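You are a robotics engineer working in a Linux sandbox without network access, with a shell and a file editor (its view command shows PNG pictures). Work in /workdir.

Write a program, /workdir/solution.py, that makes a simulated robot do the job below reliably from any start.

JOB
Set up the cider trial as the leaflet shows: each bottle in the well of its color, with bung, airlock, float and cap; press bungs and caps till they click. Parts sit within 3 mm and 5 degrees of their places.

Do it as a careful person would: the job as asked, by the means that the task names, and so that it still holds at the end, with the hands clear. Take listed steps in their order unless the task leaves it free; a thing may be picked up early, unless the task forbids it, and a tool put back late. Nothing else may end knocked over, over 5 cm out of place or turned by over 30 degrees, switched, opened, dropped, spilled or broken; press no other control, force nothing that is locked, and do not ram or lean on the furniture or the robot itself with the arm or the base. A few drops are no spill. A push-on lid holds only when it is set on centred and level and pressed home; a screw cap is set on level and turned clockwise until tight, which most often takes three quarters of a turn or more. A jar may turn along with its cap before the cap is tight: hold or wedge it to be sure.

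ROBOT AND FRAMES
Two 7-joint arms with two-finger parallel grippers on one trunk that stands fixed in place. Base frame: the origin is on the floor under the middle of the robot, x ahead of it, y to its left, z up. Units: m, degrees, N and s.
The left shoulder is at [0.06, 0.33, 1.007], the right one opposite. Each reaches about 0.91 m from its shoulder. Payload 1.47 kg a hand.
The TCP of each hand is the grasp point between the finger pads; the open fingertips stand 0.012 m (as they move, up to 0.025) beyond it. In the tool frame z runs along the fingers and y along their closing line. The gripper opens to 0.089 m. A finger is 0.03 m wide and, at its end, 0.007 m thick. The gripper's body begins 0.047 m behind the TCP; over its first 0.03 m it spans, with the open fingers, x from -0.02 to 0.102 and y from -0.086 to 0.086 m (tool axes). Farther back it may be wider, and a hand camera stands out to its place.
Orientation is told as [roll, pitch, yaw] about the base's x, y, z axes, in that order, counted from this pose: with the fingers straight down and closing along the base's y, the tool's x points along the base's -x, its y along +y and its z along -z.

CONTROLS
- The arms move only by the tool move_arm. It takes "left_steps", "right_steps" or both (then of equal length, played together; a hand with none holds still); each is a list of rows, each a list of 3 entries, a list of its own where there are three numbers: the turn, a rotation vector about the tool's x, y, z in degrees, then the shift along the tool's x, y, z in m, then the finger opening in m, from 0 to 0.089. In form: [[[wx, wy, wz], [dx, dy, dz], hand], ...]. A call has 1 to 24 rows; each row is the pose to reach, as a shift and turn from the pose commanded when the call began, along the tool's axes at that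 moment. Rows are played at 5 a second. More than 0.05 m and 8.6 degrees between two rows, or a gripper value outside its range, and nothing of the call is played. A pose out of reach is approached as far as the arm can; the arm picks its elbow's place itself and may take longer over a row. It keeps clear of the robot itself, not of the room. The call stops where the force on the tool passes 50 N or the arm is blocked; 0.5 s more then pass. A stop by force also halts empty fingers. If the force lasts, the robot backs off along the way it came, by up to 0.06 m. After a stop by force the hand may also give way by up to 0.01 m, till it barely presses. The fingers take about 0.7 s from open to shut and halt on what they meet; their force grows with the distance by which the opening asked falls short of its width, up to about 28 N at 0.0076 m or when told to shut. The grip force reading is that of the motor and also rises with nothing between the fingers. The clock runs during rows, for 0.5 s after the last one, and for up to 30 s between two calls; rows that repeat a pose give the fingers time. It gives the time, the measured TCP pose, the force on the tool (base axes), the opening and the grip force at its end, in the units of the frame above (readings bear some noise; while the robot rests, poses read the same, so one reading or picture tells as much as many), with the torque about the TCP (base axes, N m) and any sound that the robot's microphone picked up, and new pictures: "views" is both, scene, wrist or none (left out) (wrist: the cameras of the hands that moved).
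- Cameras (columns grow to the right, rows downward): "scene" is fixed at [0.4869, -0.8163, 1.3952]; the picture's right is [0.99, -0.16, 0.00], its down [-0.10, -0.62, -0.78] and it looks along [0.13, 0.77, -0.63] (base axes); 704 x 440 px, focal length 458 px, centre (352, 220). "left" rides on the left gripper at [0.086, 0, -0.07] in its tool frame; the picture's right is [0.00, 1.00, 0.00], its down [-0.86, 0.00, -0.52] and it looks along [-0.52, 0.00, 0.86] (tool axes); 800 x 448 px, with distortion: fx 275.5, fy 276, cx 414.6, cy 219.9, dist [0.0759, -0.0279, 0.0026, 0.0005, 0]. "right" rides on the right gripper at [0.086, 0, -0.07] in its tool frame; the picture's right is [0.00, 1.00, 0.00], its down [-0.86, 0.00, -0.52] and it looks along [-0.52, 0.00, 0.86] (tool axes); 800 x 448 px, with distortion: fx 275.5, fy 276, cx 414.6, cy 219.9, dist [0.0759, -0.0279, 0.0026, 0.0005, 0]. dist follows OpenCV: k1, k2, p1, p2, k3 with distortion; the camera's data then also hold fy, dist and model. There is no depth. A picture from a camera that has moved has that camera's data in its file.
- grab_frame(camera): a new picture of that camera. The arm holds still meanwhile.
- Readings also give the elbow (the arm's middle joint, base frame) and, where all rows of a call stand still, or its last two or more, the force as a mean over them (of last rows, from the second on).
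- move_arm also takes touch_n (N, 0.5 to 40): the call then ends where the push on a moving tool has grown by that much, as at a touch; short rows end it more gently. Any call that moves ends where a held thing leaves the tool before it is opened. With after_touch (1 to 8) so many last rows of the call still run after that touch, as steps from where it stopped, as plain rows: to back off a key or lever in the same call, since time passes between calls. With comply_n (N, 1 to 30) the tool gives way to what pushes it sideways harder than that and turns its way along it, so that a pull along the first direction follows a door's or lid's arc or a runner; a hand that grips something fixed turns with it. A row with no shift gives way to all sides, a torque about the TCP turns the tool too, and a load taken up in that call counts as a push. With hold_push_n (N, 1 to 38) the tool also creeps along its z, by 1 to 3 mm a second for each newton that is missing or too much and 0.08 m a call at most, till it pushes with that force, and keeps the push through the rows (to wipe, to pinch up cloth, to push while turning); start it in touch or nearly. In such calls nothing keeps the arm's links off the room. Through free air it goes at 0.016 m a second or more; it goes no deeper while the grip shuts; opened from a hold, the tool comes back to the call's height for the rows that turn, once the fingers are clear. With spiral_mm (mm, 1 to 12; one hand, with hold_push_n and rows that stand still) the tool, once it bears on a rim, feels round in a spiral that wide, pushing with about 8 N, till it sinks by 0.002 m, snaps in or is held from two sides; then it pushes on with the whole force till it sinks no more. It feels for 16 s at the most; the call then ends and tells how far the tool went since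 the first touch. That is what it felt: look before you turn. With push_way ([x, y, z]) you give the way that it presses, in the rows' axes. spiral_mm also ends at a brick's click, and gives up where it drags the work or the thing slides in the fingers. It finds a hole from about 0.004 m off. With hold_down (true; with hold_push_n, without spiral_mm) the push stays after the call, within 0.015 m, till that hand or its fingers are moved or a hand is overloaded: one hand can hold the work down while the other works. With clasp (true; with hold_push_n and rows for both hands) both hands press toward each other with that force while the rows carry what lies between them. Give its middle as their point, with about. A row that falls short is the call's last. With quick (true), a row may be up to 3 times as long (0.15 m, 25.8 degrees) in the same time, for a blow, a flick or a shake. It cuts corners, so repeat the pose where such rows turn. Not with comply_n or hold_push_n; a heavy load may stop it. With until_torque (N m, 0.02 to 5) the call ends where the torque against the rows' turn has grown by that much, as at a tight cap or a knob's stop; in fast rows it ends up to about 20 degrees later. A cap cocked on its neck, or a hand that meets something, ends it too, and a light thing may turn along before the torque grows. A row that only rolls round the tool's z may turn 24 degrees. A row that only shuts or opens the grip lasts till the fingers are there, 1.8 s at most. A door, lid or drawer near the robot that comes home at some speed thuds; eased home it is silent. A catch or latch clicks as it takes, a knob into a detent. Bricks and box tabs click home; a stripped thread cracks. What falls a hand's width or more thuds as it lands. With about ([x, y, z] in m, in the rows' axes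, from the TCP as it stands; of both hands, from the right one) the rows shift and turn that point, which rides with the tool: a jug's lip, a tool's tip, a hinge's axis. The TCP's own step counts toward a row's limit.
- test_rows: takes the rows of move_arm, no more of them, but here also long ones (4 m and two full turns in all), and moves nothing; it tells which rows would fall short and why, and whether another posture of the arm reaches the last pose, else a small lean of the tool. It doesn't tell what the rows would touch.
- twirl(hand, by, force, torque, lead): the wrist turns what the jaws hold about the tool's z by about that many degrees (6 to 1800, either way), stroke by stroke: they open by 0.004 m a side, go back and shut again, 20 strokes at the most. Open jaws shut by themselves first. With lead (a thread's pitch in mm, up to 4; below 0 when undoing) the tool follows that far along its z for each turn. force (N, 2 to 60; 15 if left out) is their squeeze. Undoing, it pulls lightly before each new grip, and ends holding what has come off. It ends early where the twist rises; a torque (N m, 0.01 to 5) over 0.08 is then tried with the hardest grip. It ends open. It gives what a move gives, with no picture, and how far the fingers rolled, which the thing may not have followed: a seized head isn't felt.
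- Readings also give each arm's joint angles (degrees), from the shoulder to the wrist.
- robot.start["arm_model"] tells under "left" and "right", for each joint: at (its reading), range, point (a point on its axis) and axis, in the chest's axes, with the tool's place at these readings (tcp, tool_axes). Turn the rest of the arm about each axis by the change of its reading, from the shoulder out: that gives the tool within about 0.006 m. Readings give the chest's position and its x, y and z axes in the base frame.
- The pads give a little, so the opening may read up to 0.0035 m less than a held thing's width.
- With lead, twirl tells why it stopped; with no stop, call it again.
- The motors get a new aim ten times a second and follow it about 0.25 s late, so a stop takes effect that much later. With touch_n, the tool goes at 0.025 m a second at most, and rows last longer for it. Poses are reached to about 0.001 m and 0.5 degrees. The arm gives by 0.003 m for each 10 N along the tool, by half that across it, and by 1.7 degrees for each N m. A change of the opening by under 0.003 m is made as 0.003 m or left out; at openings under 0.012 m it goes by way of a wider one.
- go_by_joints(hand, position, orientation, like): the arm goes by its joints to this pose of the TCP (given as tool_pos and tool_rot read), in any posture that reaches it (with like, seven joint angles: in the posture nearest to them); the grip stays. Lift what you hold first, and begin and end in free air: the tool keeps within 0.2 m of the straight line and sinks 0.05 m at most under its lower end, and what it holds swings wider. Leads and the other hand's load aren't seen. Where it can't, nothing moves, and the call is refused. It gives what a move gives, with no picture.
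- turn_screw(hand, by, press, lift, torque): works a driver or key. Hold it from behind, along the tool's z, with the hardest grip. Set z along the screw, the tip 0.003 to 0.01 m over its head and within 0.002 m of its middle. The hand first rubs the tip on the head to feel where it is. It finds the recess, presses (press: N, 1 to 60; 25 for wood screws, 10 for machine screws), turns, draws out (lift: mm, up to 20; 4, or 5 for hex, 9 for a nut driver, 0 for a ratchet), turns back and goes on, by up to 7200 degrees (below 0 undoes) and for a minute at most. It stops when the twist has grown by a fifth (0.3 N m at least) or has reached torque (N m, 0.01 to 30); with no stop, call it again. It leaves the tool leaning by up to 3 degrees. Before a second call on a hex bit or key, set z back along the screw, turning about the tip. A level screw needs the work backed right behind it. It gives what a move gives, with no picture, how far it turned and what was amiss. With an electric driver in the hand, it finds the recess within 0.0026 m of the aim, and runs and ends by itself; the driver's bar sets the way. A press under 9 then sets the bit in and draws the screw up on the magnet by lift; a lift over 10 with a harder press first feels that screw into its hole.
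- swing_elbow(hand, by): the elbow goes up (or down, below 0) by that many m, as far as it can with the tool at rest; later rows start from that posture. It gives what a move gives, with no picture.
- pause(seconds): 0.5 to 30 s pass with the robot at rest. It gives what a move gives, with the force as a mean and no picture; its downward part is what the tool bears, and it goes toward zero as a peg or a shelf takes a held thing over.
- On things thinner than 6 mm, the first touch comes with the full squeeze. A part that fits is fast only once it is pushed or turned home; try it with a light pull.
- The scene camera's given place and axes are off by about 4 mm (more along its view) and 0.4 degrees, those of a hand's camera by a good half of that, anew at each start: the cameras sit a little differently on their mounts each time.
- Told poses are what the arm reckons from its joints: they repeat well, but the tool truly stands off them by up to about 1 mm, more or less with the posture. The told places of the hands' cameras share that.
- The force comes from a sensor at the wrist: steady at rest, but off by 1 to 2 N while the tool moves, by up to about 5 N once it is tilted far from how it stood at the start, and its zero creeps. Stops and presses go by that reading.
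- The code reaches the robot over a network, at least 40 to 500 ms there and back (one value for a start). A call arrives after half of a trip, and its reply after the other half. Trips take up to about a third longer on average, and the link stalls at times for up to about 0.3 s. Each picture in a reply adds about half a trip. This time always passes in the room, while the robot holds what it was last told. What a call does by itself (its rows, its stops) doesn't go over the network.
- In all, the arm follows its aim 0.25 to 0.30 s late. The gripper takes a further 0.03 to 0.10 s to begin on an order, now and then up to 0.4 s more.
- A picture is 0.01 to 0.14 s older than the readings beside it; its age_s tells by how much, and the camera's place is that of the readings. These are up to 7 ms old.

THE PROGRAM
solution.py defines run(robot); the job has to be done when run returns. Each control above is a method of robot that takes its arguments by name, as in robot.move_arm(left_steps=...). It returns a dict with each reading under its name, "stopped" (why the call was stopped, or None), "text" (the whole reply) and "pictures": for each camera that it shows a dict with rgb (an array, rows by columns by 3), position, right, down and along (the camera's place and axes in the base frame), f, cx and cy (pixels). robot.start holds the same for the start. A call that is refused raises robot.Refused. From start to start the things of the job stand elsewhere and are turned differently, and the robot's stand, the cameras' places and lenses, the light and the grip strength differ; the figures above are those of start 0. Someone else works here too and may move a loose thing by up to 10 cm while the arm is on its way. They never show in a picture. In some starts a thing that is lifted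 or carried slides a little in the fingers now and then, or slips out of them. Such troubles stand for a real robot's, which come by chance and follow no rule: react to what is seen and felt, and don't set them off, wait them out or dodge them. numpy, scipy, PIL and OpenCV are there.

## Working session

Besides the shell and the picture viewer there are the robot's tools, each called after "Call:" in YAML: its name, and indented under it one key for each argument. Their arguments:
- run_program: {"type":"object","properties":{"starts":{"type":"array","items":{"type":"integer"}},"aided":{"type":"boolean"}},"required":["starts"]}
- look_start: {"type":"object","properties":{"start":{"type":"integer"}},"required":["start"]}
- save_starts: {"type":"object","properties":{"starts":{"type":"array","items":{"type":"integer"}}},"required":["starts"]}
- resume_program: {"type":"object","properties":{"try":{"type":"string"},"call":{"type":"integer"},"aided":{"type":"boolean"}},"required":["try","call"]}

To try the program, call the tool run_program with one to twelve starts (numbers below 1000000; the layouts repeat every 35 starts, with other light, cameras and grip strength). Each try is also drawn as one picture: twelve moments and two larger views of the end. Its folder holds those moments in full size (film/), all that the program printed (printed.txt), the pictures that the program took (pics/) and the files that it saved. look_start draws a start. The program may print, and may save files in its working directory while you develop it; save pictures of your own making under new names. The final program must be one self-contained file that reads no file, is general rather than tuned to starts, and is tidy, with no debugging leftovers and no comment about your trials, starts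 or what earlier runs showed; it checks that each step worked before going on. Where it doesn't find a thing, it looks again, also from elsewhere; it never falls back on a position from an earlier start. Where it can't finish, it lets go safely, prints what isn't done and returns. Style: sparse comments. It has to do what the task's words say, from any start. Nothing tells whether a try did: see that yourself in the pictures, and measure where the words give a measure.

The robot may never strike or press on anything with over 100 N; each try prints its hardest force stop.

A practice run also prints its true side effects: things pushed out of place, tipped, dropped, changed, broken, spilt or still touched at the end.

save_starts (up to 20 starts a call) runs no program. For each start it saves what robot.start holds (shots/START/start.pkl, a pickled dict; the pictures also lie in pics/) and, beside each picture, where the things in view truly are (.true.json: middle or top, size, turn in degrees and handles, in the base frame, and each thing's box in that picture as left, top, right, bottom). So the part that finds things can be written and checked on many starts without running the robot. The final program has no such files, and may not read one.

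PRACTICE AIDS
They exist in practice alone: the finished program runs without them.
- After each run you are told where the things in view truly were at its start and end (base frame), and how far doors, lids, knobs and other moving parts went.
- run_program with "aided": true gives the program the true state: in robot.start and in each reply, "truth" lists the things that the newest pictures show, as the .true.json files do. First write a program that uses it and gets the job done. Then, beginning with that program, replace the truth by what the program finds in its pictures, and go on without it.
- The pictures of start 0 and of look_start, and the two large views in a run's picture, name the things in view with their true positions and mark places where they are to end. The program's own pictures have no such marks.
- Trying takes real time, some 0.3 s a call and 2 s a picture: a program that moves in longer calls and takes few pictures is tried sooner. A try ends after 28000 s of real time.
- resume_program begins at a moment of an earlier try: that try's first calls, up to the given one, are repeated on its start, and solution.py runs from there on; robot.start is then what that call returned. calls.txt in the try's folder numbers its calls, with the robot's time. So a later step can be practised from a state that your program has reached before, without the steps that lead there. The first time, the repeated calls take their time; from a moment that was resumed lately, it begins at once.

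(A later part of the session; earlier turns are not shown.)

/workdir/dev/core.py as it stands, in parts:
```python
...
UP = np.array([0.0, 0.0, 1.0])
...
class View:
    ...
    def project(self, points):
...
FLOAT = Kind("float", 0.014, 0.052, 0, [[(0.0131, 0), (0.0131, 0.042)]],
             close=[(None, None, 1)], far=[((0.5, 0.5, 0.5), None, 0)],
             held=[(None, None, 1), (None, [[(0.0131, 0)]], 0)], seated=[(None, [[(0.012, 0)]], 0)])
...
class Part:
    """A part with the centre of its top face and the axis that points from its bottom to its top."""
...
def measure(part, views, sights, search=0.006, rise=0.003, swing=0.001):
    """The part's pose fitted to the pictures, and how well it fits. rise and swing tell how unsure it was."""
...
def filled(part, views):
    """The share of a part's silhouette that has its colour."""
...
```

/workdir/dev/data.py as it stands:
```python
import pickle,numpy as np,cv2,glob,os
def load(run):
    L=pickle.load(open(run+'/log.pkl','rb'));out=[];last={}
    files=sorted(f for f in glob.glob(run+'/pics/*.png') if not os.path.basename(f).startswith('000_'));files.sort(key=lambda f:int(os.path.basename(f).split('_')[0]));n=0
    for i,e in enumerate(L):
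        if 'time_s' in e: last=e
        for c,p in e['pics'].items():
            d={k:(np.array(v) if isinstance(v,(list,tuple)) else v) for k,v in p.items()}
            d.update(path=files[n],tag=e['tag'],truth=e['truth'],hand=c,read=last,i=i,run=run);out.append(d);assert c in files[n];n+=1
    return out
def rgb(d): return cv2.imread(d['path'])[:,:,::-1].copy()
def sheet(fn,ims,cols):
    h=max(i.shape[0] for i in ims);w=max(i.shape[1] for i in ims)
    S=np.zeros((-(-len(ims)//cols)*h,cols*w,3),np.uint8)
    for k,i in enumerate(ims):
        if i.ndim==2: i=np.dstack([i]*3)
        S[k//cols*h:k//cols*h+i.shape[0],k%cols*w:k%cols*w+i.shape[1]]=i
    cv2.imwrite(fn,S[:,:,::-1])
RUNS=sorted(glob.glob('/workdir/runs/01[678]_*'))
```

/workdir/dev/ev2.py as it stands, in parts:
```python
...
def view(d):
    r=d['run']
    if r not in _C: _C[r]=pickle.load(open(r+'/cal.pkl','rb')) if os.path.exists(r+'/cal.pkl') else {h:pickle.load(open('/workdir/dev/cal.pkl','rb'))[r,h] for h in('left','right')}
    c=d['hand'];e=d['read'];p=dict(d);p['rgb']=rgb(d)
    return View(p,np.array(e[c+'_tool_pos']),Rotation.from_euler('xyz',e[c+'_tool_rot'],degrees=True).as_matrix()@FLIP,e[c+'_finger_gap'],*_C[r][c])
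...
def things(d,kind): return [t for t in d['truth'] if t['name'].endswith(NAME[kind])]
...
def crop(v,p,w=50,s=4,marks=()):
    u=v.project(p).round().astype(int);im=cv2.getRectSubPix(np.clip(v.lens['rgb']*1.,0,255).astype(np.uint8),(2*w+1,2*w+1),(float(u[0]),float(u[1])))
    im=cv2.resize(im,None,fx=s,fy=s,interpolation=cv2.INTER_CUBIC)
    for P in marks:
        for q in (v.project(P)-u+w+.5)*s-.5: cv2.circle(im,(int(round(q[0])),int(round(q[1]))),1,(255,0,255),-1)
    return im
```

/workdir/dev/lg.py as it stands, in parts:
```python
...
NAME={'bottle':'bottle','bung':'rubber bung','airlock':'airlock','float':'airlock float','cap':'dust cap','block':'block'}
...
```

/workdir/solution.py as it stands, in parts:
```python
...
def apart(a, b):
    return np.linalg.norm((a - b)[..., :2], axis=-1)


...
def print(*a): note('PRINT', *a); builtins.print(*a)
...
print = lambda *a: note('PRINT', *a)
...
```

Call:
run_program:
  starts: [59,60,61,62,63,64]
  aided: true

```text
start 59: the program ran to its end; ended at 1988 s after 819 calls; force stops 1, the hardest at 50 N; side effects: none; picture: runs/040_start59/film.png
truly, at the start (base frame, m): soapstone block middle [0.697, 0.02, 0.757], turned -67.0 degrees; red label bottle middle [0.68, 0.362, 0.815], turned -95.0 degrees; airlock middle [0.587, -0.319, 0.789], turned -87.0 degrees; airlock float middle [0.59, -0.384, 0.769], turned -87.0 degrees; yellow label bottle middle [0.769, 0.355, 0.815], turned -95.0 degrees; airlock middle [0.677, -0.315, 0.789], turned -87.0 degrees; airlock float middle [0.68, -0.38, 0.769], turned -87.0 degrees; green label bottle middle [0.59, 0.369, 0.815], turned -95.0 degrees; airlock middle [0.767, -0.31, 0.789], turned -87.0 degrees; airlock float middle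 [0.77, -0.375, 0.769], turned -87.0 degrees; rubber bung middle [0.582, 0.274, 0.762], turned -95.0 degrees; dust cap middle [0.593, -0.45, 0.754], turned -87.0 degrees; rubber bung middle [0.672, 0.267, 0.762], turned -95.0 degrees; dust cap middle [0.683, -0.445, 0.754], turned -87.0 degrees; rubber bung middle [0.762, 0.26, 0.762], turned -95.0 degrees; dust cap middle [0.773, -0.441, 0.754], turned -87.0 degrees
truly, at the end (base frame, m): soapstone block middle [0.697, 0.02, 0.757], turned -67.0 degrees; red label bottle middle [0.664, 0.098, 0.816], turned -125.0 degrees; airlock middle [0.664, 0.098, 0.911], turned -22.0 degrees; airlock float middle [0.663, 0.098, 0.92], turned 83.0 degrees; yellow label bottle middle [0.697, 0.02, 0.816], turned -123.0 degrees; airlock middle [0.697, 0.019, 0.912], turned 28.0 degrees; airlock float middle [0.697, 0.019, 0.92], turned -51.0 degrees; green label bottle middle [0.73, -0.059, 0.816], turned -130.0 degrees; airlock middle [0.73, -0.059, 0.911], turned -66.0 degrees; airlock float middle [0.73, -0.059, 0.92], turned -40.0 degrees; rubber bung middle [0.73, -0.059, 0.882], turned -119.0 degrees; dust cap middle [0.664, 0.098, 0.949], turned 72.0 degrees; rubber bung middle [0.697, 0.02, 0.882], turned -116.0 degrees; dust cap middle [0.697, 0.019, 0.949], turned -47.0 degrees; rubber bung middle [0.664, 0.098, 0.882], turned -111.0 degrees; dust cap middle [0.73, -0.059, 0.949], turned -55.0 degrees

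start 60: the program ran to its end; ended at 1270 s after 531 calls; force stops 0; side effects: none; picture: runs/040_start60/film.png
truly, at the start (base frame, m): soapstone block middle [0.693, -0.016, 0.757], turned -62.0 degrees; red label bottle middle [0.69, 0.335, 0.815], turned -93.0 degrees; airlock middle [0.595, -0.28, 0.789], turned -90.0 degrees; airlock float middle [0.595, -0.345, 0.769], turned -90.0 degrees; yellow label bottle middle [0.78, 0.33, 0.815], turned -93.0 degrees; airlock middle [0.685, -0.28, 0.789], turned -90.0 degrees; airlock float middle [0.685, -0.345, 0.769], turned -90.0 degrees; green label bottle middle [0.6, 0.34, 0.815], turned -93.0 degrees; airlock middle [0.775, -0.28, 0.789], turned -90.0 degrees; airlock float middle [0.775, -0.345, 0.769], turned -90.0 degrees; rubber bung middle [0.595, 0.246, 0.762], turned -93.0 degrees; dust cap middle [0.595, -0.411, 0.754], turned -90.0 degrees; rubber bung middle [0.684, 0.24, 0.762], turned -93.0 degrees; dust cap middle [0.685, -0.411, 0.754], turned -90.0 degrees; rubber bung middle [0.774, 0.235, 0.762], turned -93.0 degrees; dust cap middle [0.775, -0.411, 0.754], turned -90.0 degrees
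truly, at the end (base frame, m): soapstone block middle [0.693, -0.017, 0.757], turned -62.0 degrees; red label bottle middle [0.654, 0.058, 0.816], turned -119.0 degrees; airlock middle [0.653, 0.058, 0.911], turned -62.0 degrees; airlock float middle [0.654, 0.057, 0.92], turned -58.0 degrees; yellow label bottle middle [0.693, -0.017, 0.816], turned -121.0 degrees; airlock middle [0.693, -0.017, 0.911], turned -69.0 degrees; airlock float middle [0.692, -0.018, 0.92], turned -62.0 degrees; green label bottle middle [0.734, -0.092, 0.816], turned -126.0 degrees; airlock middle [0.733, -0.092, 0.911], turned -79.0 degrees; airlock float middle [0.733, -0.092, 0.92], turned 67.0 degrees; rubber bung middle [0.734, -0.092, 0.882], turned -116.0 degrees; dust cap middle [0.653, 0.058, 0.949], turned -48.0 degrees; rubber bung middle [0.693, -0.017, 0.882], turned -113.0 degrees; dust cap middle [0.693, -0.017, 0.949], turned 133.0 degrees; rubber bung middle [0.654, 0.058, 0.882], turned -110.0 degrees; dust cap middle [0.733, -0.092, 0.949], turned -64.0 degrees

start 61: the program ran to its end; ended at 1411 s after 675 calls; force stops 0; side effects: none; picture: runs/040_start61/film.png
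truly, at the start (base frame, m): soapstone block middle [0.748, -0.024, 0.757], turned -92.0 degrees; red label bottle middle [0.674, 0.34, 0.815], turned -82.0 degrees; airlock middle [0.595, -0.28, 0.789], turned -90.0 degrees; airlock float middle [0.595, -0.345, 0.769], turned -90.0 degrees; yellow label bottle middle [0.764, 0.352, 0.815], turned -82.0 degrees; airlock middle [0.685, -0.28, 0.789], turned -90.0 degrees; airlock float middle [0.685, -0.345, 0.769], turned -90.0 degrees; green label bottle middle [0.585, 0.328, 0.815], turned -82.0 degrees; airlock middle [0.775, -0.28, 0.789], turned -90.0 degrees; airlock float middle [0.775, -0.345, 0.769], turned -90.0 degrees; rubber bung middle [0.598, 0.234, 0.762], turned -82.0 degrees; dust cap middle [0.595, -0.411, 0.754], turned -90.0 degrees; rubber bung middle [0.687, 0.246, 0.762], turned -82.0 degrees; dust cap middle [0.685, -0.411, 0.754], turned -90.0 degrees; rubber bung middle [0.776, 0.258, 0.762], turned -82.0 degrees; dust cap middle [0.775, -0.411, 0.754], turned -90.0 degrees
truly, at the end (base frame, m): soapstone block middle [0.748, -0.024, 0.757], turned -92.0 degrees; red label bottle middle [0.751, 0.061, 0.816], turned -104.0 degrees; airlock middle [0.751, 0.061, 0.911], turned -19.0 degrees; airlock float middle [0.751, 0.06, 0.92], turned -57.0 degrees; yellow label bottle middle [0.748, -0.023, 0.816], turned -112.0 degrees; airlock middle [0.748, -0.024, 0.911], turned -71.0 degrees; airlock float middle [0.749, -0.023, 0.92], turned -76.0 degrees; green label bottle middle [0.745, -0.108, 0.816], turned -115.0 degrees; airlock middle [0.745, -0.108, 0.911], turned -158.0 degrees; airlock float middle [0.744, -0.109, 0.92], turned -50.0 degrees; rubber bung middle [0.745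, -0.108, 0.882], turned -107.0 degrees; dust cap middle [0.751, 0.061, 0.949], turned -51.0 degrees; rubber bung middle [0.748, -0.023, 0.882], turned -103.0 degrees; dust cap middle [0.748, -0.024, 0.949], turned -137.0 degrees; rubber bung middle [0.751, 0.061, 0.882], turned -105.0 degrees; dust cap middle [0.745, -0.108, 0.949], turned -102.0 degrees

start 62: the program ran to its end; ended at 1491 s after 695 calls; force stops 0; side effects: none; picture: runs/040_start62/film.png
truly, at the start (base frame, m): soapstone block middle [0.787, -0.015, 0.757], turned -95.0 degrees; red label bottle middle [0.697, 0.349, 0.815], turned -100.0 degrees; airlock middle [0.585, -0.304, 0.789], turned -88.0 degrees; airlock float middle [0.587, -0.369, 0.769], turned -88.0 degrees; yellow label bottle middle [0.786, 0.333, 0.815], turned -100.0 degrees; airlock middle [0.675, -0.301, 0.789], turned -88.0 degrees; airlock float middle [0.677, -0.366, 0.769], turned -88.0 degrees; green label bottle middle [0.609, 0.365, 0.815], turned -100.0 degrees; airlock middle [0.765, -0.298, 0.789], turned -88.0 degrees; airlock float middle [0.767, -0.363, 0.769], turned -88.0 degrees; rubber bung middle [0.592, 0.272, 0.762], turned -100.0 degrees; dust cap middle [0.59, -0.435, 0.754], turned -88.0 degrees; rubber bung middle [0.68, 0.256, 0.762], turned -100.0 degrees; dust cap middle [0.679, -0.432, 0.754], turned -88.0 degrees; rubber bung middle [0.769, 0.24, 0.762], turned -100.0 degrees; dust cap middle [0.769, -0.429, 0.754], turned -88.0 degrees
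truly, at the end (base frame, m): soapstone block middle [0.787, -0.015, 0.757], turned -95.0 degrees; red label bottle middle [0.795, 0.07, 0.816], turned -122.0 degrees; airlock middle [0.795, 0.07, 0.911], turned -61.0 degrees; airlock float middle [0.794, 0.07, 0.92], turned -59.0 degrees; yellow label bottle middle [0.787, -0.014, 0.816], turned -133.0 degrees; airlock middle [0.787, -0.014, 0.911], turned -68.0 degrees; airlock float middle [0.788, -0.014, 0.92], turned 57.0 degrees; green label bottle middle [0.779, -0.099, 0.816], turned -137.0 degrees; airlock middle [0.779, -0.099, 0.911], turned 3.0 degrees; airlock float middle [0.78, -0.099, 0.92], turned 83.0 degrees; rubber bung middle [0.779, -0.099, 0.882], turned -128.0 degrees; dust cap middle [0.795, 0.07, 0.949], turned -4.0 degrees; rubber bung middle [0.787, -0.014, 0.882], turned -120.0 degrees; dust cap middle [0.787, -0.014, 0.949], turned -55.0 degrees; rubber bung middle [0.795, 0.07, 0.882], turned -112.0 degrees; dust cap middle [0.779, -0.099, 0.949], turned -5.0 degrees

start 63: the program ran to its end; ended at 1621 s after 764 calls; force stops 0; side effects: none; picture: runs/040_start63/film.png
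truly, at the start (base frame, m): soapstone block middle [0.684, -0.078, 0.757], turned -107.0 degrees; red label bottle middle [0.68, 0.333, 0.815], turned -85.0 degrees; airlock middle [0.595, -0.28, 0.789], turned -90.0 degrees; airlock float middle [0.595, -0.345, 0.769], turned -90.0 degrees; yellow label bottle middle [0.769, 0.341, 0.815], turned -85.0 degrees; airlock middle [0.685, -0.28, 0.789], turned -90.0 degrees; airlock float middle [0.685, -0.345, 0.769], turned -90.0 degrees; green label bottle middle [0.59, 0.325, 0.815], turned -85.0 degrees; airlock middle [0.775, -0.28, 0.789], turned -90.0 degrees; airlock float middle [0.775, -0.345, 0.769], turned -90.0 degrees; rubber bung middle [0.599, 0.23, 0.762], turned -85.0 degrees; dust cap middle [0.595, -0.411, 0.754], turned -90.0 degrees; rubber bung middle [0.689, 0.238, 0.762], turned -85.0 degrees; dust cap middle [0.685, -0.411, 0.754], turned -90.0 degrees; rubber bung middle [0.778, 0.247, 0.762], turned -85.0 degrees; dust cap middle [0.775, -0.411, 0.754], turned -90.0 degrees
truly, at the end (base frame, m): soapstone block middle [0.684, -0.079, 0.757], turned -107.0 degrees; red label bottle middle [0.71, 0.003, 0.816], turned -112.0 degrees; airlock middle [0.71, 0.003, 0.911], turned -114.0 degrees; airlock float middle [0.711, 0.002, 0.92], turned -80.0 degrees; yellow label bottle middle [0.685, -0.08, 0.816], turned -114.0 degrees; airlock middle [0.684, -0.079, 0.912], turned -74.0 degrees; airlock float middle [0.683, -0.077, 0.92], turned 10.0 degrees; green label bottle middle [0.659, -0.159, 0.816], turned -122.0 degrees; airlock middle [0.658, -0.159, 0.912], turned -113.0 degrees; airlock float middle [0.72, -0.191, 0.753], turned 165.0 degrees; rubber bung middle [0.659, -0.159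, 0.882], turned -115.0 degrees; dust cap middle [0.71, 0.003, 0.949], turned -11.0 degrees; rubber bung middle [0.685, -0.08, 0.882], turned -108.0 degrees; dust cap middle [0.683, -0.078, 0.949], turned -60.0 degrees; rubber bung middle [0.71, 0.003, 0.882], turned -103.0 degrees; dust cap middle [0.775, -0.411, 0.754], turned -90.0 degrees

start 64: the program ran to its end; ended at 2580 s after 1000 calls; force stops 0; side effects: none; picture: runs/040_start64/film.png
truly, at the start (base frame, m): soapstone block middle [0.73, -0.072, 0.757], turned -101.0 degrees; red label bottle middle [0.7, 0.355, 0.815], turned -94.0 degrees; airlock middle [0.597, -0.284, 0.789], turned -97.0 degrees; airlock float middle [0.59, -0.349, 0.769], turned -97.0 degrees; yellow label bottle middle [0.79, 0.349, 0.815], turned -94.0 degrees; airlock middle [0.687, -0.295, 0.789], turned -97.0 degrees; airlock float middle [0.679, -0.359, 0.769], turned -97.0 degrees; green label bottle middle [0.61, 0.362, 0.815], turned -94.0 degrees; airlock middle [0.776, -0.305, 0.789], turned -97.0 degrees; airlock float middle [0.769, -0.37, 0.769], turned -97.0 degrees; rubber bung middle [0.603, 0.267, 0.762], turned -94.0 degrees; dust cap middle [0.582, -0.414, 0.754], turned -97.0 degrees; rubber bung middle [0.693, 0.261, 0.762], turned -94.0 degrees; dust cap middle [0.671, -0.425, 0.754], turned -97.0 degrees; rubber bung middle [0.783, 0.254, 0.762], turned -94.0 degrees; dust cap middle [0.761, -0.436, 0.754], turned -97.0 degrees
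truly, at the end (base frame, m): soapstone block middle [0.73, -0.072, 0.757], turned -101.0 degrees; red label bottle middle [0.747, 0.011, 0.816], turned -121.0 degrees; airlock middle [0.747, 0.01, 0.911], turned -95.0 degrees; airlock float middle [0.747, 0.01, 0.92], turned 84.0 degrees; yellow label bottle middle [0.73, -0.072, 0.816], turned -127.0 degrees; airlock middle [0.73, -0.072, 0.912], turned 30.0 degrees; airlock float middle [0.743, -0.354, 0.769], turned 146.0 degrees; green label bottle middle [0.714, -0.155, 0.816], turned -134.0 degrees; airlock middle [0.714, -0.155, 0.911], turned -84.0 degrees; airlock float middle [0.714, -0.155, 0.92], turned -78.0 degrees; rubber bung middle [0.714, -0.155, 0.882], turned -124.0 degrees; dust cap middle [0.747, 0.01, 0.949], turned 129.0 degrees; rubber bung middle [0.73, -0.072, 0.882], turned -118.0 degrees; dust cap middle [0.714, -0.155, 0.949], turned -73.0 degrees; rubber bung middle [0.747, 0.011, 0.882], turned -113.0 degrees; dust cap middle [0.76, -0.435, 0.754], turned -97.0 degrees
```

```bash
cd /workdir; cp dev/final_031.py solution.py
cat > dev/t57.py <<'E'
from lg import *
import re
for r in sorted(glob.glob('/workdir/runs/'+sys.argv[1])):
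    G=pickle.load(open(r+'/log.pkl','rb'));print(r[-11:]);i=0
    while i<len(G):
        if G[i]['tag'].startswith('drag'):
            kind=G[i]['tag'].split()[1];j=i
            while j<len(G) and G[j]['tag'].startswith('drag'): j+=1
            hand=max(('left','right'),key=lambda h:np.linalg.norm(np.array(G[j-1][h+'_tool_pos'])-G[j-2][h+'_tool_pos']))
            p0,p1=np.array(G[j-3][hand+'_tool_pos']),np.array(G[j-2][hand+'_tool_pos'])
            def at(k,step):
                while 0<=k<len(G):
                    T=[t for t in (G[k]['truth'] or []) if t['name'].endswith(NAME[kind]) and apart(np.array(t['centre']),p0)<.12 and t['centre'][2]<.8]
                    if T and G[k]['call']=='grab_frame': return min(T,key=lambda t:apart(np.array(t['centre']),p0))
                    k+=step
            a,b=at(i-1,-1),at(j,1)
            print(' #%d'%i,kind,a['centre'],a['tilt'],'hand',(1000*(p1-p0)).round(),'F',G[j-3][hand+'_contact_force'],G[j-2][hand+'_contact_force'],'part',(1000*(np.array(b['centre'])-a['centre'])).round() if b else None,b and b['tilt'])
            i=j
        else: i+=1
E
cd dev; python t57.py '040*'; grep -h "PRINT" ../runs/040_start6[34]/out.txt | cut -c1-100
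```

```text
040_start59
 #219 airlock [0.581, -0.25, 0.759] 81 hand [17. 31. -2.] F [-0.6, 1.9, 0.1] [-0.3, 1.8, -0.8] part [ 3. -1.  0.] 80
 #320 airlock [0.684, -0.131, 0.757] 90 hand [-31. -17.  -2.] F [0.1, 0.6, 0.0] [-0.5, 1.5, -0.1] part [-22. -10.   0.] 90
 #375 airlock [0.626, -0.21, 0.756] 90 hand [33.  9. -3.] F [0.2, 1.8, -0.8] [0.0, 1.7, -0.9] part [ 3. -2.  1.] 90
 #483 float [0.606, -0.258, 0.753] 90 hand [-1. 34. -2.] F [-0.1, 1.7, -0.4] [0.1, 1.2, -0.7] part [28.  7.  0.] 90
 #592 float [0.749, -0.393, 0.761] 90 hand [-34.   9.  -2.] F [0.0, 1.3, -0.2] [-0.2, 1.1, -0.9] part [-9.  2.  0.] 90
 #690 cap [0.603, -0.393, 0.754] 180 hand [  1. -35.  -0.] F [-0.3, 1.2, -1.1] [0.5, 2.5, 2.9] part [  0. -31.   0.] 180
040_start60
 #325 float [0.73, -0.182, 0.753] 90 hand [-35.  -8.  -2.] F [0.0, 1.0, -0.1] [-0.1, 1.2, -0.5] part [-7. -2.  0.] 90
 #427 cap [0.678, -0.353, 0.754] 180 hand [-17. -30.  -0.] F [0.2, 0.5, 0.1] [1.0, 1.4, 2.7] part [-17. -30.   0.] 180
040_start61
 #236 airlock [0.663, -0.165, 0.756] 90 hand [-25.  -1.  -1.] F [-0.2, 0.1, 0.6] [-0.2, -0.1, 1.6] part [ 4. -1.  0.] 90
 #327 airlock [0.744, -0.214, 0.759] 81 hand [-30.  17.  -2.] F [-0.3, 0.4, 1.1] [0.2, 0.3, -0.3] part [0. 0. 0.] 81
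 #442 float [0.735, -0.368, 0.761] 90 hand [-17.  30.  -2.] F [0.5, 0.3, 0.2] [0.3, 0.1, -0.6] part [0. 3. 0.] 90
 #569 cap [0.677, -0.332, 0.754] 0 hand [-10. -33.  -0.] F [0.0, 0.4, 0.7] [0.7, 1.5, 4.3] part [ -9. -30.   0.] 0
 #632 cap [0.762, -0.231, 0.751] 14 hand [-9. 34. -2.] F [-0.1, 0.3, 0.3] [0.2, 0.2, 0.0] part [0. 0. 0.] 14
040_start62
 #220 airlock [0.595, -0.351, 0.764] 90 hand [34.  1. -2.] F [0.2, -0.2, 0.8] [0.3, -0.5, 0.3] part [ 5. -2.  0.] 90
 #314 airlock [0.756, -0.22, 0.757] 90 hand [-31.  17.  -2.] F [0.3, 0.1, 0.5] [0.5, -0.1, 0.0] part [-10.  13.  -1.] 90
 #402 float [0.66, -0.361, 0.769] 0 hand [-34.  -9.  -2.] F [-0.1, 0.0, 0.4] [-0.2, -0.2, 3.0] part [-22. -10.  -8.] 90
 #482 float [0.751, -0.387, 0.761] 90 hand [-31.  18.  -2.] F [0.7, 0.3, 0.7] [0.4, 0.1, 0.0] part [3. 3. 0.] 90
 #553 cap [0.642, -0.248, 0.746] 0 hand [-0. 34.  0.] F [0.3, 0.3, 0.1] [0.1, -1.0, 4.4] part [ 0. 31.  0.] 0
 #652 cap [0.76, -0.245, 0.746] 0 hand [-9. 33. -0.] F [0.4, 0.3, 0.9] [0.9, -1.0, 3.7] part [-10.  34.   0.] 0
040_start63
 #243 airlock [0.599, -0.321, 0.765] 90 hand [33. -9. -1.] F [-0.7, -0.8, 0.4] [-1.3, -0.5, 2.0] part [ 14. -10.  -1.] 90
 #332 airlock [0.74, -0.218, 0.759] 79 hand [25. 25. -2.] F [-0.4, -0.9, 0.8] [-0.4, -0.9, 0.2] part [3. 0. 0.] 79
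 #446 float [0.622, -0.395, 0.761] 90 hand [ 9. 33. -1.] F [-0.6, -1.2, 0.6] [-0.5, -1.0, 0.1] part [-6.  7.  0.] 90
 #652 cap [0.59, -0.222, 0.746] 0 hand [-35.   0.  -0.] F [-0.9, -1.7, 0.3] [0.3, -1.5, 4.1] part [-32.   1.   0.] 0
040_start64
 #230 airlock [0.645, -0.202, 0.757] 90 hand [-35.  -0.  -0.] F [-0.3, 0.5, 0.2] [-0.6, -1.0, 3.5] part [-11.  -2.   0.] 90
 #344 airlock [0.704, -0.229, 0.757] 90 hand [-28. -18.   3.] F [0.2, 0.1, -0.4] [0.1, -0.3, 0.0] part [ 0.  7. -1.] 90
 #426 float [0.597, -0.331, 0.761] 90 hand [ 24. -24.  -2.] F [0.2, 0.2, -0.5] [0.2, 0.0, -1.0] part [11. -4.  0.] 90
 #600 cap [0.583, -0.378, 0.754] 180 hand [34.  9. -0.] F [0.9, -0.6, -0.4] [-0.7, -1.1, 3.7] part [32.  9.  0.] 180
  50.2 PRINT The bottle: it slipped out of the fingers.
1082.5 PRINT The float: it is not where it was.
1127.9 PRINT The float: the arm did not get through.
1131.5 PRINT The float: the arm did not get through.
1298.0 PRINT The float: no hand can get at it.
1328.7 PRINT The float: no hand can get at it.
1331.0 PRINT The float: no hand can get at it.
1360.1 PRINT The float: no hand can get at it.
1539.6 PRINT The float: no hand can get at it.
1580.9 PRINT The float: no hand can get at it.
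1583.0 PRINT The float: no hand can get at it.
1613.9 PRINT The float: no hand can get at it.
1621.4 PRINT Not done in well 1: float, cap.
 919.1 PRINT The airlock: no hand can get at it.
 951.8 PRINT The airlock: no hand can get at it.
 999.4 PRINT The airlock: no hand can get at it.
1024.2 PRINT The airlock: no hand can get at it.
1422.6 PRINT The float: no hand can get at it.
1865.9 PRINT The float: no hand can get at it.
2284.7 PRINT The float: no hand can get at it.
2289.0 PRINT The float: no hand can get at it.
2569.2 PRINT The float: no hand can get at it.
2579.8 PRINT Not done in well 2: float, cap.
```

```bash
cd /workdir; awk '$1>1330' runs/040_start64/out.txt | grep -v "=measure\|=identify\|>examine\|stopped" | cut -c1-150 | head -60; echo ......; awk '$1>1040' runs/040_start63/out.txt | grep -v "=measure\|=identify\|>examine\|stopped" | cut -c1-150 | head -50
```

```text
1366.0    =examine (float[0.8705 0.1486 0.7895][-0.98  0.21  0.06] 0.432) cpu 4s
1396.5    =examine (float[ 0.6731 -0.7849  0.7495][-0.92  0.38 -0.11] 0.030) cpu 4s
1422.6    =examine (float[ 0.7711 -0.3736  0.7874] 0.909) cpu 4s
1422.6    FORCED drag
1422.6  >drag #551  float[ 0.7711 -0.3736  0.7874]
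1422.6 PRINT The float: no hand can get at it.
1422.6  >recover #551  float[ 0.7711 -0.3736  0.7874]
1428.4  >search #552  float[ 0.7711 -0.3736  0.7874]
1446.9    =examine (float[ 0.7711 -0.3734  0.7883] 0.967)
1446.9  >plan #562  float[ 0.7711 -0.3734  0.7883] site[ 0.714 -0.156]
1446.9   =plan (right G(-3,30,w26) None)
1446.9  >pick #562  right float[ 0.7711 -0.3734  0.7883] G(-3,30,w26)
1459.2   =pick True
1459.2  >insert #569  right float[ 0.7708 -0.3734  0.7886] site[ 0.714 -0.156]
1467.8    =find_held (float[ 0.6625 -0.1689  1.0118] 0.910)
1475.9     release at [ 0.7129 -0.1552  0.9904] F [ 0.7 -0.7 -1.1] part z 0.9745
1479.2  >seated #576  float[ 0.7143 -0.1552  0.9413] site[ 0.714 -0.156]
1483.5   =seated True
1483.5 >pick #580  right cap[ 0.5821 -0.4138  0.7594] G(-9,30,w39)
1496.4  =pick True
1501.1    DROP gap cap [ 0.639 -0.319  0.813]
1504.9 >mount #590  cap[ 0.5814 -0.415   0.7595] site[0.747 0.011]
1504.9  >search #590  cap[ 0.5814 -0.415   0.7595]
1524.5    =examine (cap[ 0.5824 -0.378   0.7485][-0.  0. -1.] 0.974)
1524.5    FORCED drag
1524.5  >drag #600  cap[ 0.5824 -0.378   0.7485][-0.  0. -1.]
1540.6  >search #604  cap[ 0.5824 -0.378   0.7485][-0.  0. -1.]
1557.4    =examine (cap[ 0.6146 -0.3691  0.7488][-0.  0. -1.] 0.990)
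1557.4  >plan #614  cap[ 0.6146 -0.3691  0.7488][-0.  0. -1.] site[0.747 0.011]
1557.4   =plan (right G(-4,60,w39) ([ 0.606 -0.369  0.748] R(-67,-30)))
1557.4  >pick #614  right cap[ 0.6146 -0.3691  0.7488][-0.  0. -1.] G(-4,60,w39)
1571.4   =pick True
1571.4  >put_down #621  right cap[ 0.6143 -0.3692  0.7493][ 0.02 -0.01 -1.  ] [ 0.606 -0.369  0.748] R(-67,-30)
1584.2     release at [ 0.6145 -0.3893  0.7788] F [ 1.4 -1.1 -0.2] part z 0.7669
1588.1  >plan #626  cap[ 0.6037 -0.3635  0.7675][-0.39  0.92  0.  ] site[0.747 0.011]
1588.1   =plan (right G(293,45,w39) ([ 0.606 -0.369  0.748] R(-4,-30)))
1588.1  >pick #626  right cap[ 0.6037 -0.3635  0.7675][-0.39  0.92  0.  ] G(293,45,w39)
1605.1   =pick True
1605.1  >put_down #633  right cap[ 0.6016 -0.3619  0.7692][-0.38  0.92  0.02] [ 0.606 -0.369  0.748] R(-4,-30)
1617.0     release at [ 0.6183 -0.37    0.7761] F [ 1.6 -0.9  0.8] part z 0.7726
1620.8  >plan #638  cap[ 0.606  -0.369   0.7602] site[0.747 0.011]
1620.8   =plan (right G(-4,30,w39) None)
1620.8  >pick #638  right cap[ 0.606  -0.369   0.7602] G(-4,30,w39)
1633.3   =pick True
1633.3  >insert #645  right cap[ 0.6057 -0.3698  0.7594] site[0.747 0.011]
1644.7    =find_held (cap[ 0.6993 -0.0144  0.9809] 0.962)
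1652.3     release at [0.7471 0.0102 0.9763] F [ 1.  -1.2  2.1] part z 0.9548
1656.1  >seated #652  cap[0.7472 0.0098 0.9552] site[0.747 0.011]
1660.4   =seated True
1660.4  >press #656  cap[0.7472 0.01   0.955 ] site[0.747 0.011]
1676.4    heard snap
1678.7   =press True
1678.7 >mount #667  cap[ 0.6714 -0.4237  0.7602] site[ 0.714 -0.156]
1678.7  >plan #667  cap[ 0.6714 -0.4237  0.7602] site[ 0.714 -0.156]
1678.7   =plan (right G(-9,30,w39) None)
1678.7  >pick #667  right cap[ 0.6714 -0.4237  0.7602] G(-9,30,w39)
1695.7   =pick True
1695.7  >insert #676  right cap[ 0.6706 -0.4257  0.7597] site[ 0.714 -0.156]
1704.5    =find_held (cap[ 0.6621 -0.17    0.9823] 0.962)
1712.1     release at [ 0.7145 -0.1551  0.9754] F [ 1.  -1.2  2.1] part z 0.9544
......
1061.5   =pick True
1061.5  >put_down #489  right float[ 0.6024 -0.5183  0.7539][-0.29 -0.96  0.05] [ 0.609 -0.498  0.741] R(-59,-30)
1074.8     release at [ 0.6164 -0.5096  0.7753] F [1.  0.4 0.1] part z 0.7834
1078.5  >plan #494  float[ 0.609  -0.498   0.7831] site[ 0.684 -0.079]
1078.5   =plan (right G(-17,30,w26) None)
1078.5  >pick #494  right float[ 0.609  -0.498   0.7831] G(-17,30,w26)
1082.5 PRINT The float: it is not where it was.
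1082.5  >recover #496  float[ 0.609  -0.498   0.7831]
1084.3  >search #497  float[ 0.609  -0.498   0.7831]
1111.5    =examine (float[ 0.5921 -0.4705  0.7538][-0.52  0.85  0.01] 0.857) cpu 4s
1111.5  >plan #511  float[ 0.5921 -0.4705  0.7538][-0.52  0.85  0.01] site[ 0.684 -0.079]
1111.5   =plan (right G(301,60,w26) ([ 0.609 -0.498  0.741] R(-59,-29)))
1111.5  >pick #511  right float[ 0.5921 -0.4705  0.7538][-0.52  0.85  0.01] G(301,60,w26)
1122.6   =pick True
1122.6  >put_down #518  right float[ 0.5925 -0.471   0.7513][-0.52  0.85  0.01] [ 0.609 -0.498  0.741] R(-59,-29)
1127.9 PRINT The float: the arm did not get through.
1127.9  >recover #520  float[ 0.5925 -0.471   0.7513][-0.52  0.85  0.01]
1129.5   >put_down #521  right float[ 0.5925 -0.471   0.7513][-0.52  0.85  0.01] [ 0.609 -0.498  0.741] R(25,-29)
1131.5 PRINT The float: the arm did not get through.
1131.5  >recover #523  float[ 0.5925 -0.471   0.7513][-0.52  0.85  0.01]
1142.0  >search #527  float[ 0.5925 -0.471   0.7513][-0.52  0.85  0.01]
1150.1    unfold right [ -90.    7.   79.   92.  168.  -57. -171.] [  3. -25. -14. 126.   0.  48. -11.]
1178.3    =examine (float[ 0.5822 -0.4634  0.7538][-0.52  0.85  0.02] 0.866) cpu 4s
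1178.3  >plan #543  float[ 0.5822 -0.4634  0.7538][-0.52  0.85  0.02] site[ 0.684 -0.079]
1178.3   =plan (right G(302,60,w26) ([ 0.609 -0.498  0.741] R(-101,-29)))
1178.3  >pick #543  right float[ 0.5822 -0.4634  0.7538][-0.52  0.85  0.02] G(302,60,w26)
1189.2   =pick True
1189.2  >put_down #550  right float[ 0.5825 -0.464   0.7513][-0.52  0.85 -0.  ] [ 0.609 -0.498  0.741] R(-101,-29)
1200.8     release at [ 0.6066 -0.5117  0.7725] F [ 1.2 -0.3  0.3] part z 0.7822
1204.5  >plan #555  float[ 0.609  -0.498   0.7831] site[ 0.684 -0.079]
1204.5   =plan (right G(-17,30,w26) None)
1204.5  >pick #555  right float[ 0.609  -0.498   0.7831] G(-17,30,w26)
1219.6   =pick True
1219.6  >insert #563  right float[ 0.6093 -0.4993  0.7798] site[ 0.684 -0.079]
1229.8    =find_held (float[ 0.6498 -0.1213  1.0158] 0.965)
1237.3     release at [ 0.6818 -0.079   0.9872] F [ 0.7 -1.1  0.2] part z 0.9749
1240.2  >seated #571  float[ 0.6835 -0.0783  0.9414] site[ 0.684 -0.079]
1244.4   =seated True
1244.4 >pick #575  right float[ 0.7743 -0.3455  0.7901] G(-1,45,w26)
1256.3  =pick True
1262.6    DROP gap float [ 0.711 -0.284  0.807]
1265.8 >mount #586  float[ 0.7749 -0.3453  0.7908] site[ 0.659 -0.16 ]
1265.8  >search #586  float[ 0.7749 -0.3453  0.7908]
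1298.0    =examine (float[ 0.7249 -0.171   0.7524][ 0.26  0.97 -0.02] 0.867) cpu 4s
1298.0    FORCED drag
1298.0  >drag #600  float[ 0.7249 -0.171   0.7524][ 0.26  0.97 -0.02]
1298.0 PRINT The float: no hand can get at it.
1298.0  >recover #600  float[ 0.7249 -0.171   0.7524][ 0.26  0.97 -0.02]
1299.8  >search #601  float[ 0.7249 -0.171   0.7524][ 0.26  0.97 -0.02]
1328.7    =examine (float[ 0.7252 -0.1708  0.7545][0.26 0.96 0.02] 0.922) cpu 4s
```

```bash
cd /workdir; awk '($1>1230 && $1<1425) || $1>1730' runs/040_start64/out.txt | grep -v "=measure\|>examine\|stopped" | cut -c1-130 | grep -v "=identify.* 0\.[0-5]" | head -90
```

```text
1233.6    unfold left [-90. -48.  50. 127.  53.  64. -38.] [  3. -24. -14. 126.  -0.  48. -11.]
1245.3   =pick True
1245.3  >insert #482  left float[0.5994 0.1666 0.7816] site[0.747 0.011]
1250.9    =find_held (float[0.6964 0.0332 1.0124] 0.880)
1259.2     release at [0.7446 0.0119 0.9906] F [-0.1  0.1  0.4] part z 0.9743
1262.7  >seated #488  float[0.7468 0.0106 0.9413] site[0.747 0.011]
1267.1   =seated True
1267.1 >pick #492  right float[ 0.6786 -0.3583  0.7901] G(-3,45,w26)
1289.2  =pick True
1296.1    DROP gap float [ 0.749 -0.355  0.821]
1300.1 >mount #506  float[ 0.6784 -0.36    0.7898] site[ 0.714 -0.156]
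1300.1  >search #506  float[ 0.6784 -0.36    0.7898]
1328.6    =examine (float[ 0.7435 -0.7649  0.7516][ 0.55  0.83 -0.09] 0.024) cpu 4s
1366.0    =examine (float[0.8705 0.1486 0.7895][-0.98  0.21  0.06] 0.432) cpu 4s
1396.5    =examine (float[ 0.6731 -0.7849  0.7495][-0.92  0.38 -0.11] 0.030) cpu 4s
1409.0    =identify (float[ 0.7711 -0.3731  0.7889] 1.000)
1422.6     =identify (float[ 0.7711 -0.3736  0.7874] 0.909) cpu 3s
1422.6    =examine (float[ 0.7711 -0.3736  0.7874] 0.909) cpu 4s
1422.6    FORCED drag
1422.6  >drag #551  float[ 0.7711 -0.3736  0.7874]
1422.6 PRINT The float: no hand can get at it.
1422.6  >recover #551  float[ 0.7711 -0.3736  0.7874]
1733.0    heard snap
1735.1   =press True
1735.1 >mount #696  airlock[ 0.7423 -0.2294  0.7565][ 0.98 -0.19 -0.  ] site[ 0.73  -0.072]
1735.1  >plan #696  airlock[ 0.7423 -0.2294  0.7565][ 0.98 -0.19 -0.  ] site[ 0.73  -0.072]
1735.1   =plan (right G(79,60,w79t) ([ 0.597 -0.102  0.74 ] R(23,30)))
1735.1  >pick #696  right airlock[ 0.7423 -0.2294  0.7565][ 0.98 -0.19 -0.  ] G(79,60,w79t)
1751.5   =pick True
1751.5  >put_down #704  right airlock[ 0.743  -0.2285  0.7553][ 0.98 -0.18 -0.  ] [ 0.597 -0.102  0.74 ] R(23,30)
1764.1     release at [ 0.5958 -0.09    0.7712] F [ 0.8 -0.9 -0.5] part z 0.7553
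1767.8  >plan #709  airlock[ 0.6077 -0.1273  0.7569][ 0.39 -0.92  0.  ] site[ 0.73  -0.072]
1767.8   =plan (right G(-67,-25,w33) None)
1767.8  >pick #709  right airlock[ 0.6077 -0.1273  0.7569][ 0.39 -0.92  0.  ] G(-67,-25,w33)
1786.3   =pick True
1786.3  >insert #717  right airlock[ 0.6046 -0.1291  0.7571][ 0.37 -0.93  0.01] site[ 0.73  -0.072]
1794.7    =find_held (airlock[ 0.6389 -0.0571  0.9964][ 0.03 -0.    1.  ] 0.885)
1805.1     release at [ 0.716  -0.0701  0.9422] F [ 0.  -1.2 -0.5] part z 0.9522
1809.2  >seated #724  airlock[ 0.7306 -0.072   0.9512] site[ 0.73  -0.072]
1815.1   =seated True
1815.1 >pick #728  right float[ 0.7681 -0.3689  0.7895] G(-3,45,w26)
1822.9    HOOK it is not where it was
1822.9 >recover #731  float[ 0.7681 -0.3689  0.7895]
1825.3 >mount #732  float[ 0.7681 -0.3689  0.7895] site[ 0.73  -0.072]
1825.3  >search #732  float[ 0.7681 -0.3689  0.7895]
1865.9    =examine (float[0.8542 0.1331 0.7467][-0.14  0.99 -0.02] 0.610) cpu 4s
1865.9  >plan #748  float[0.8542 0.1331 0.7467][-0.14  0.99 -0.02] site[ 0.73  -0.072]
1865.9  >drag #748  float[0.8542 0.1331 0.7467][-0.14  0.99 -0.02]
1865.9 PRINT The float: no hand can get at it.
1865.9  >recover #748  float[0.8542 0.1331 0.7467][-0.14  0.99 -0.02]
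1868.8  >search #749  float[0.8542 0.1331 0.7467][-0.14  0.99 -0.02]
1900.6    =examine (float[0.8479 0.1229 0.7744][-0.09  0.98  0.17] 0.540) cpu 5s
1921.7    =examine (float[ 0.7432 -0.3544  0.7472][-0.  0. -1.] 0.312) cpu 4s
1953.0    =examine (float[ 0.7353 -0.454   0.7782] 0.000) cpu 4s
1967.4    =examine (float[ 0.7929 -0.4393  0.7861] 0.000) cpu 4s
2010.2    =examine (float[ 0.5472 -0.4581  0.7831] 0.000) cpu 4s
2025.1    =examine (float[ 0.5036 -0.4157  0.7831] 0.000) cpu 4s
2036.7    =identify (float[ 0.8011 -0.6324  0.7489][ 0.95 -0.23 -0.21] 0.781)
2052.8    =examine (float[ 0.8024 -0.6415  0.7517][1.   0.   0.02] 0.001) cpu 4s
2086.2    =examine (float[ 0.7474 -0.6376  0.7501][ 0.85  0.51 -0.14] 0.000) cpu 5s
2114.2    =examine (float[ 0.5486 -0.5701  0.7822] 0.000) cpu 4s
2128.8    =examine (float[ 0.5729 -0.5431  0.7845] 0.000) cpu 4s
2167.9    =examine (float[0.8931 0.1244 0.8182][0.72 0.04 0.69] 0.499) cpu 4s
2190.8    =examine (float[ 0.5615 -0.5867  0.7827] 0.000) cpu 4s
2217.0    =examine (float[ 0.7899 -0.7463  0.7889][0.24 0.92 0.31] 0.013) cpu 4s
2262.1    =examine (float[0.8731 0.2376 0.7849][-0.82  0.46  0.34] 0.490) cpu 4s
2284.7  >plan #898  float[0.8479 0.1229 0.7744][-0.09  0.98  0.17] site[ 0.73  -0.072]
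2284.7  >drag #898  float[0.8479 0.1229 0.7744][-0.09  0.98  0.17]
2284.7 PRINT The float: no hand can get at it.
2284.7  >recover #898  float[0.8479 0.1229 0.7744][-0.09  0.98  0.17]
2289.0 >mount #899  float[0.8479 0.1229 0.7744][-0.09  0.98  0.17] site[ 0.73  -0.072]
2289.0  >plan #899  float[0.8479 0.1229 0.7744][-0.09  0.98  0.17] site[ 0.73  -0.072]
2289.0  >drag #899  float[0.8479 0.1229 0.7744][-0.09  0.98  0.17]
2289.0 PRINT The float: no hand can get at it.
2289.0  >recover #899  float[0.8479 0.1229 0.7744][-0.09  0.98  0.17]
2291.3  >search #900  float[0.8479 0.1229 0.7744][-0.09  0.98  0.17]
2297.2    =identify (float[ 0.7434 -0.3542  0.7909] 0.992)
2310.4    =examine (float[ 0.7433 -0.3543  0.7474][ 0.  0. -1.] 0.359) cpu 4s
2369.0    =examine (float[0.8668 0.1482 0.7843][-0.94  0.12 -0.32] 0.401) cpu 4s
2394.5    =examine (float[ 0.7854 -0.7408  0.7916][0.15 0.91 0.38] 0.000) cpu 5s
2435.5    =examine (float[ 0.782  -0.7574  0.7535][ 0.91  0.41 -0.07] 0.046) cpu 4s
2454.5    =examine (float[ 0.5321 -0.5534  0.7853] 0.000) cpu 4s
2489.9    =examine (float[ 0.7381 -0.6403  0.7564][-1.   -0.   -0.01] 0.012) cpu 4s
2524.8    unfold left [ 114.   32. -142.  129.   32.   50.  -24.] [  3. -25. -14. 126.  -0.  48. -11.]
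2569.2    =examine (float[0.8759 0.2566 0.771 ][-0.47  0.86  0.22] 0.454) cpu 4s
2569.2  >plan #997  float[0.8759 0.2566 0.771 ][-0.47  0.86  0.22] site[ 0.73  -0.072]
2569.2  >drag #997  float[0.8759 0.2566 0.771 ][-0.47  0.86  0.22]
2569.2 PRINT The float: no hand can get at it.
2569.2  >recover #997  float[0.8759 0.2566 0.771 ][-0.47  0.86  0.22]
2579.8 PRINT Not done in well 2: float, cap.
```

```bash
cd /workdir/dev; grep -n ">examine" ../runs/040_start64/out.txt | awk '$2>2290 && $2<2300 || $2>1900 && $2<1915'; cat > t58.py <<'E'
from ev2 import *
r='/workdir/runs/040_start64'
D=[d for d in load(r) if d['tag'].startswith('examine') and 2297<d['read']['time_s']<2311][:3]
V=[view(d) for d in D]
print([t for t in things(D[0],'float')])
for ax,z in ((UP,.790),(-UP,.748)):
    g=Part(FLOAT,[.7433,-.3543,z],ax)
    p,q=measure(g,V,FLOAT.fallen,0.004,0.005,0.15); print(p.top,p.axis,q,filled(p,V),[filled(p,[v]) for v in V])
cv2.imwrite('/tmp/a.png',np.hstack([crop(v,g.middle,110,2) for v in V])[...,::-1])
print(V[0].rgb[tuple(V[0].project(g.middle).astype(int)[::-1])])
E
python t58.py
```

```text
[{'name': 'airlock float', 'centre': [0.747, 0.01, 0.92], 'size': [0.026, 0.025, 0.042], 'yaw': 84.0, 'tilt': 0, 'foot_top_z': [0.899, 0.941]}, {'name': 'airlock float', 'centre': [0.743, -0.354, 0.769], 'size': [0.026, 0.025, 0.042], 'yaw': 146.0, 'tilt': 180, 'foot_top_z': [0.748, 0.79]}, {'name': 'airlock float', 'centre': [0.714, -0.155, 0.92], 'size': [0.026, 0.025, 0.042], 'yaw': -78.0, 'tilt': 0, 'foot_top_z': [0.899, 0.941]}]
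[ 0.743 -0.354  0.789] [ 0.001 -0.008  1.   ] 0.9698795080184937 0.26434119424986785 [0.1793082341302837, 0.15727705275262877, 0.6058777158570864]
[ 0.743 -0.354  0.747] [-0.     0.008 -1.   ] 0.9759036302566528 0.26387883212713287 [0.17906586045945533, 0.15690695061681462, 0.6069917377782985]
[6.758 1.443 0.868]
```

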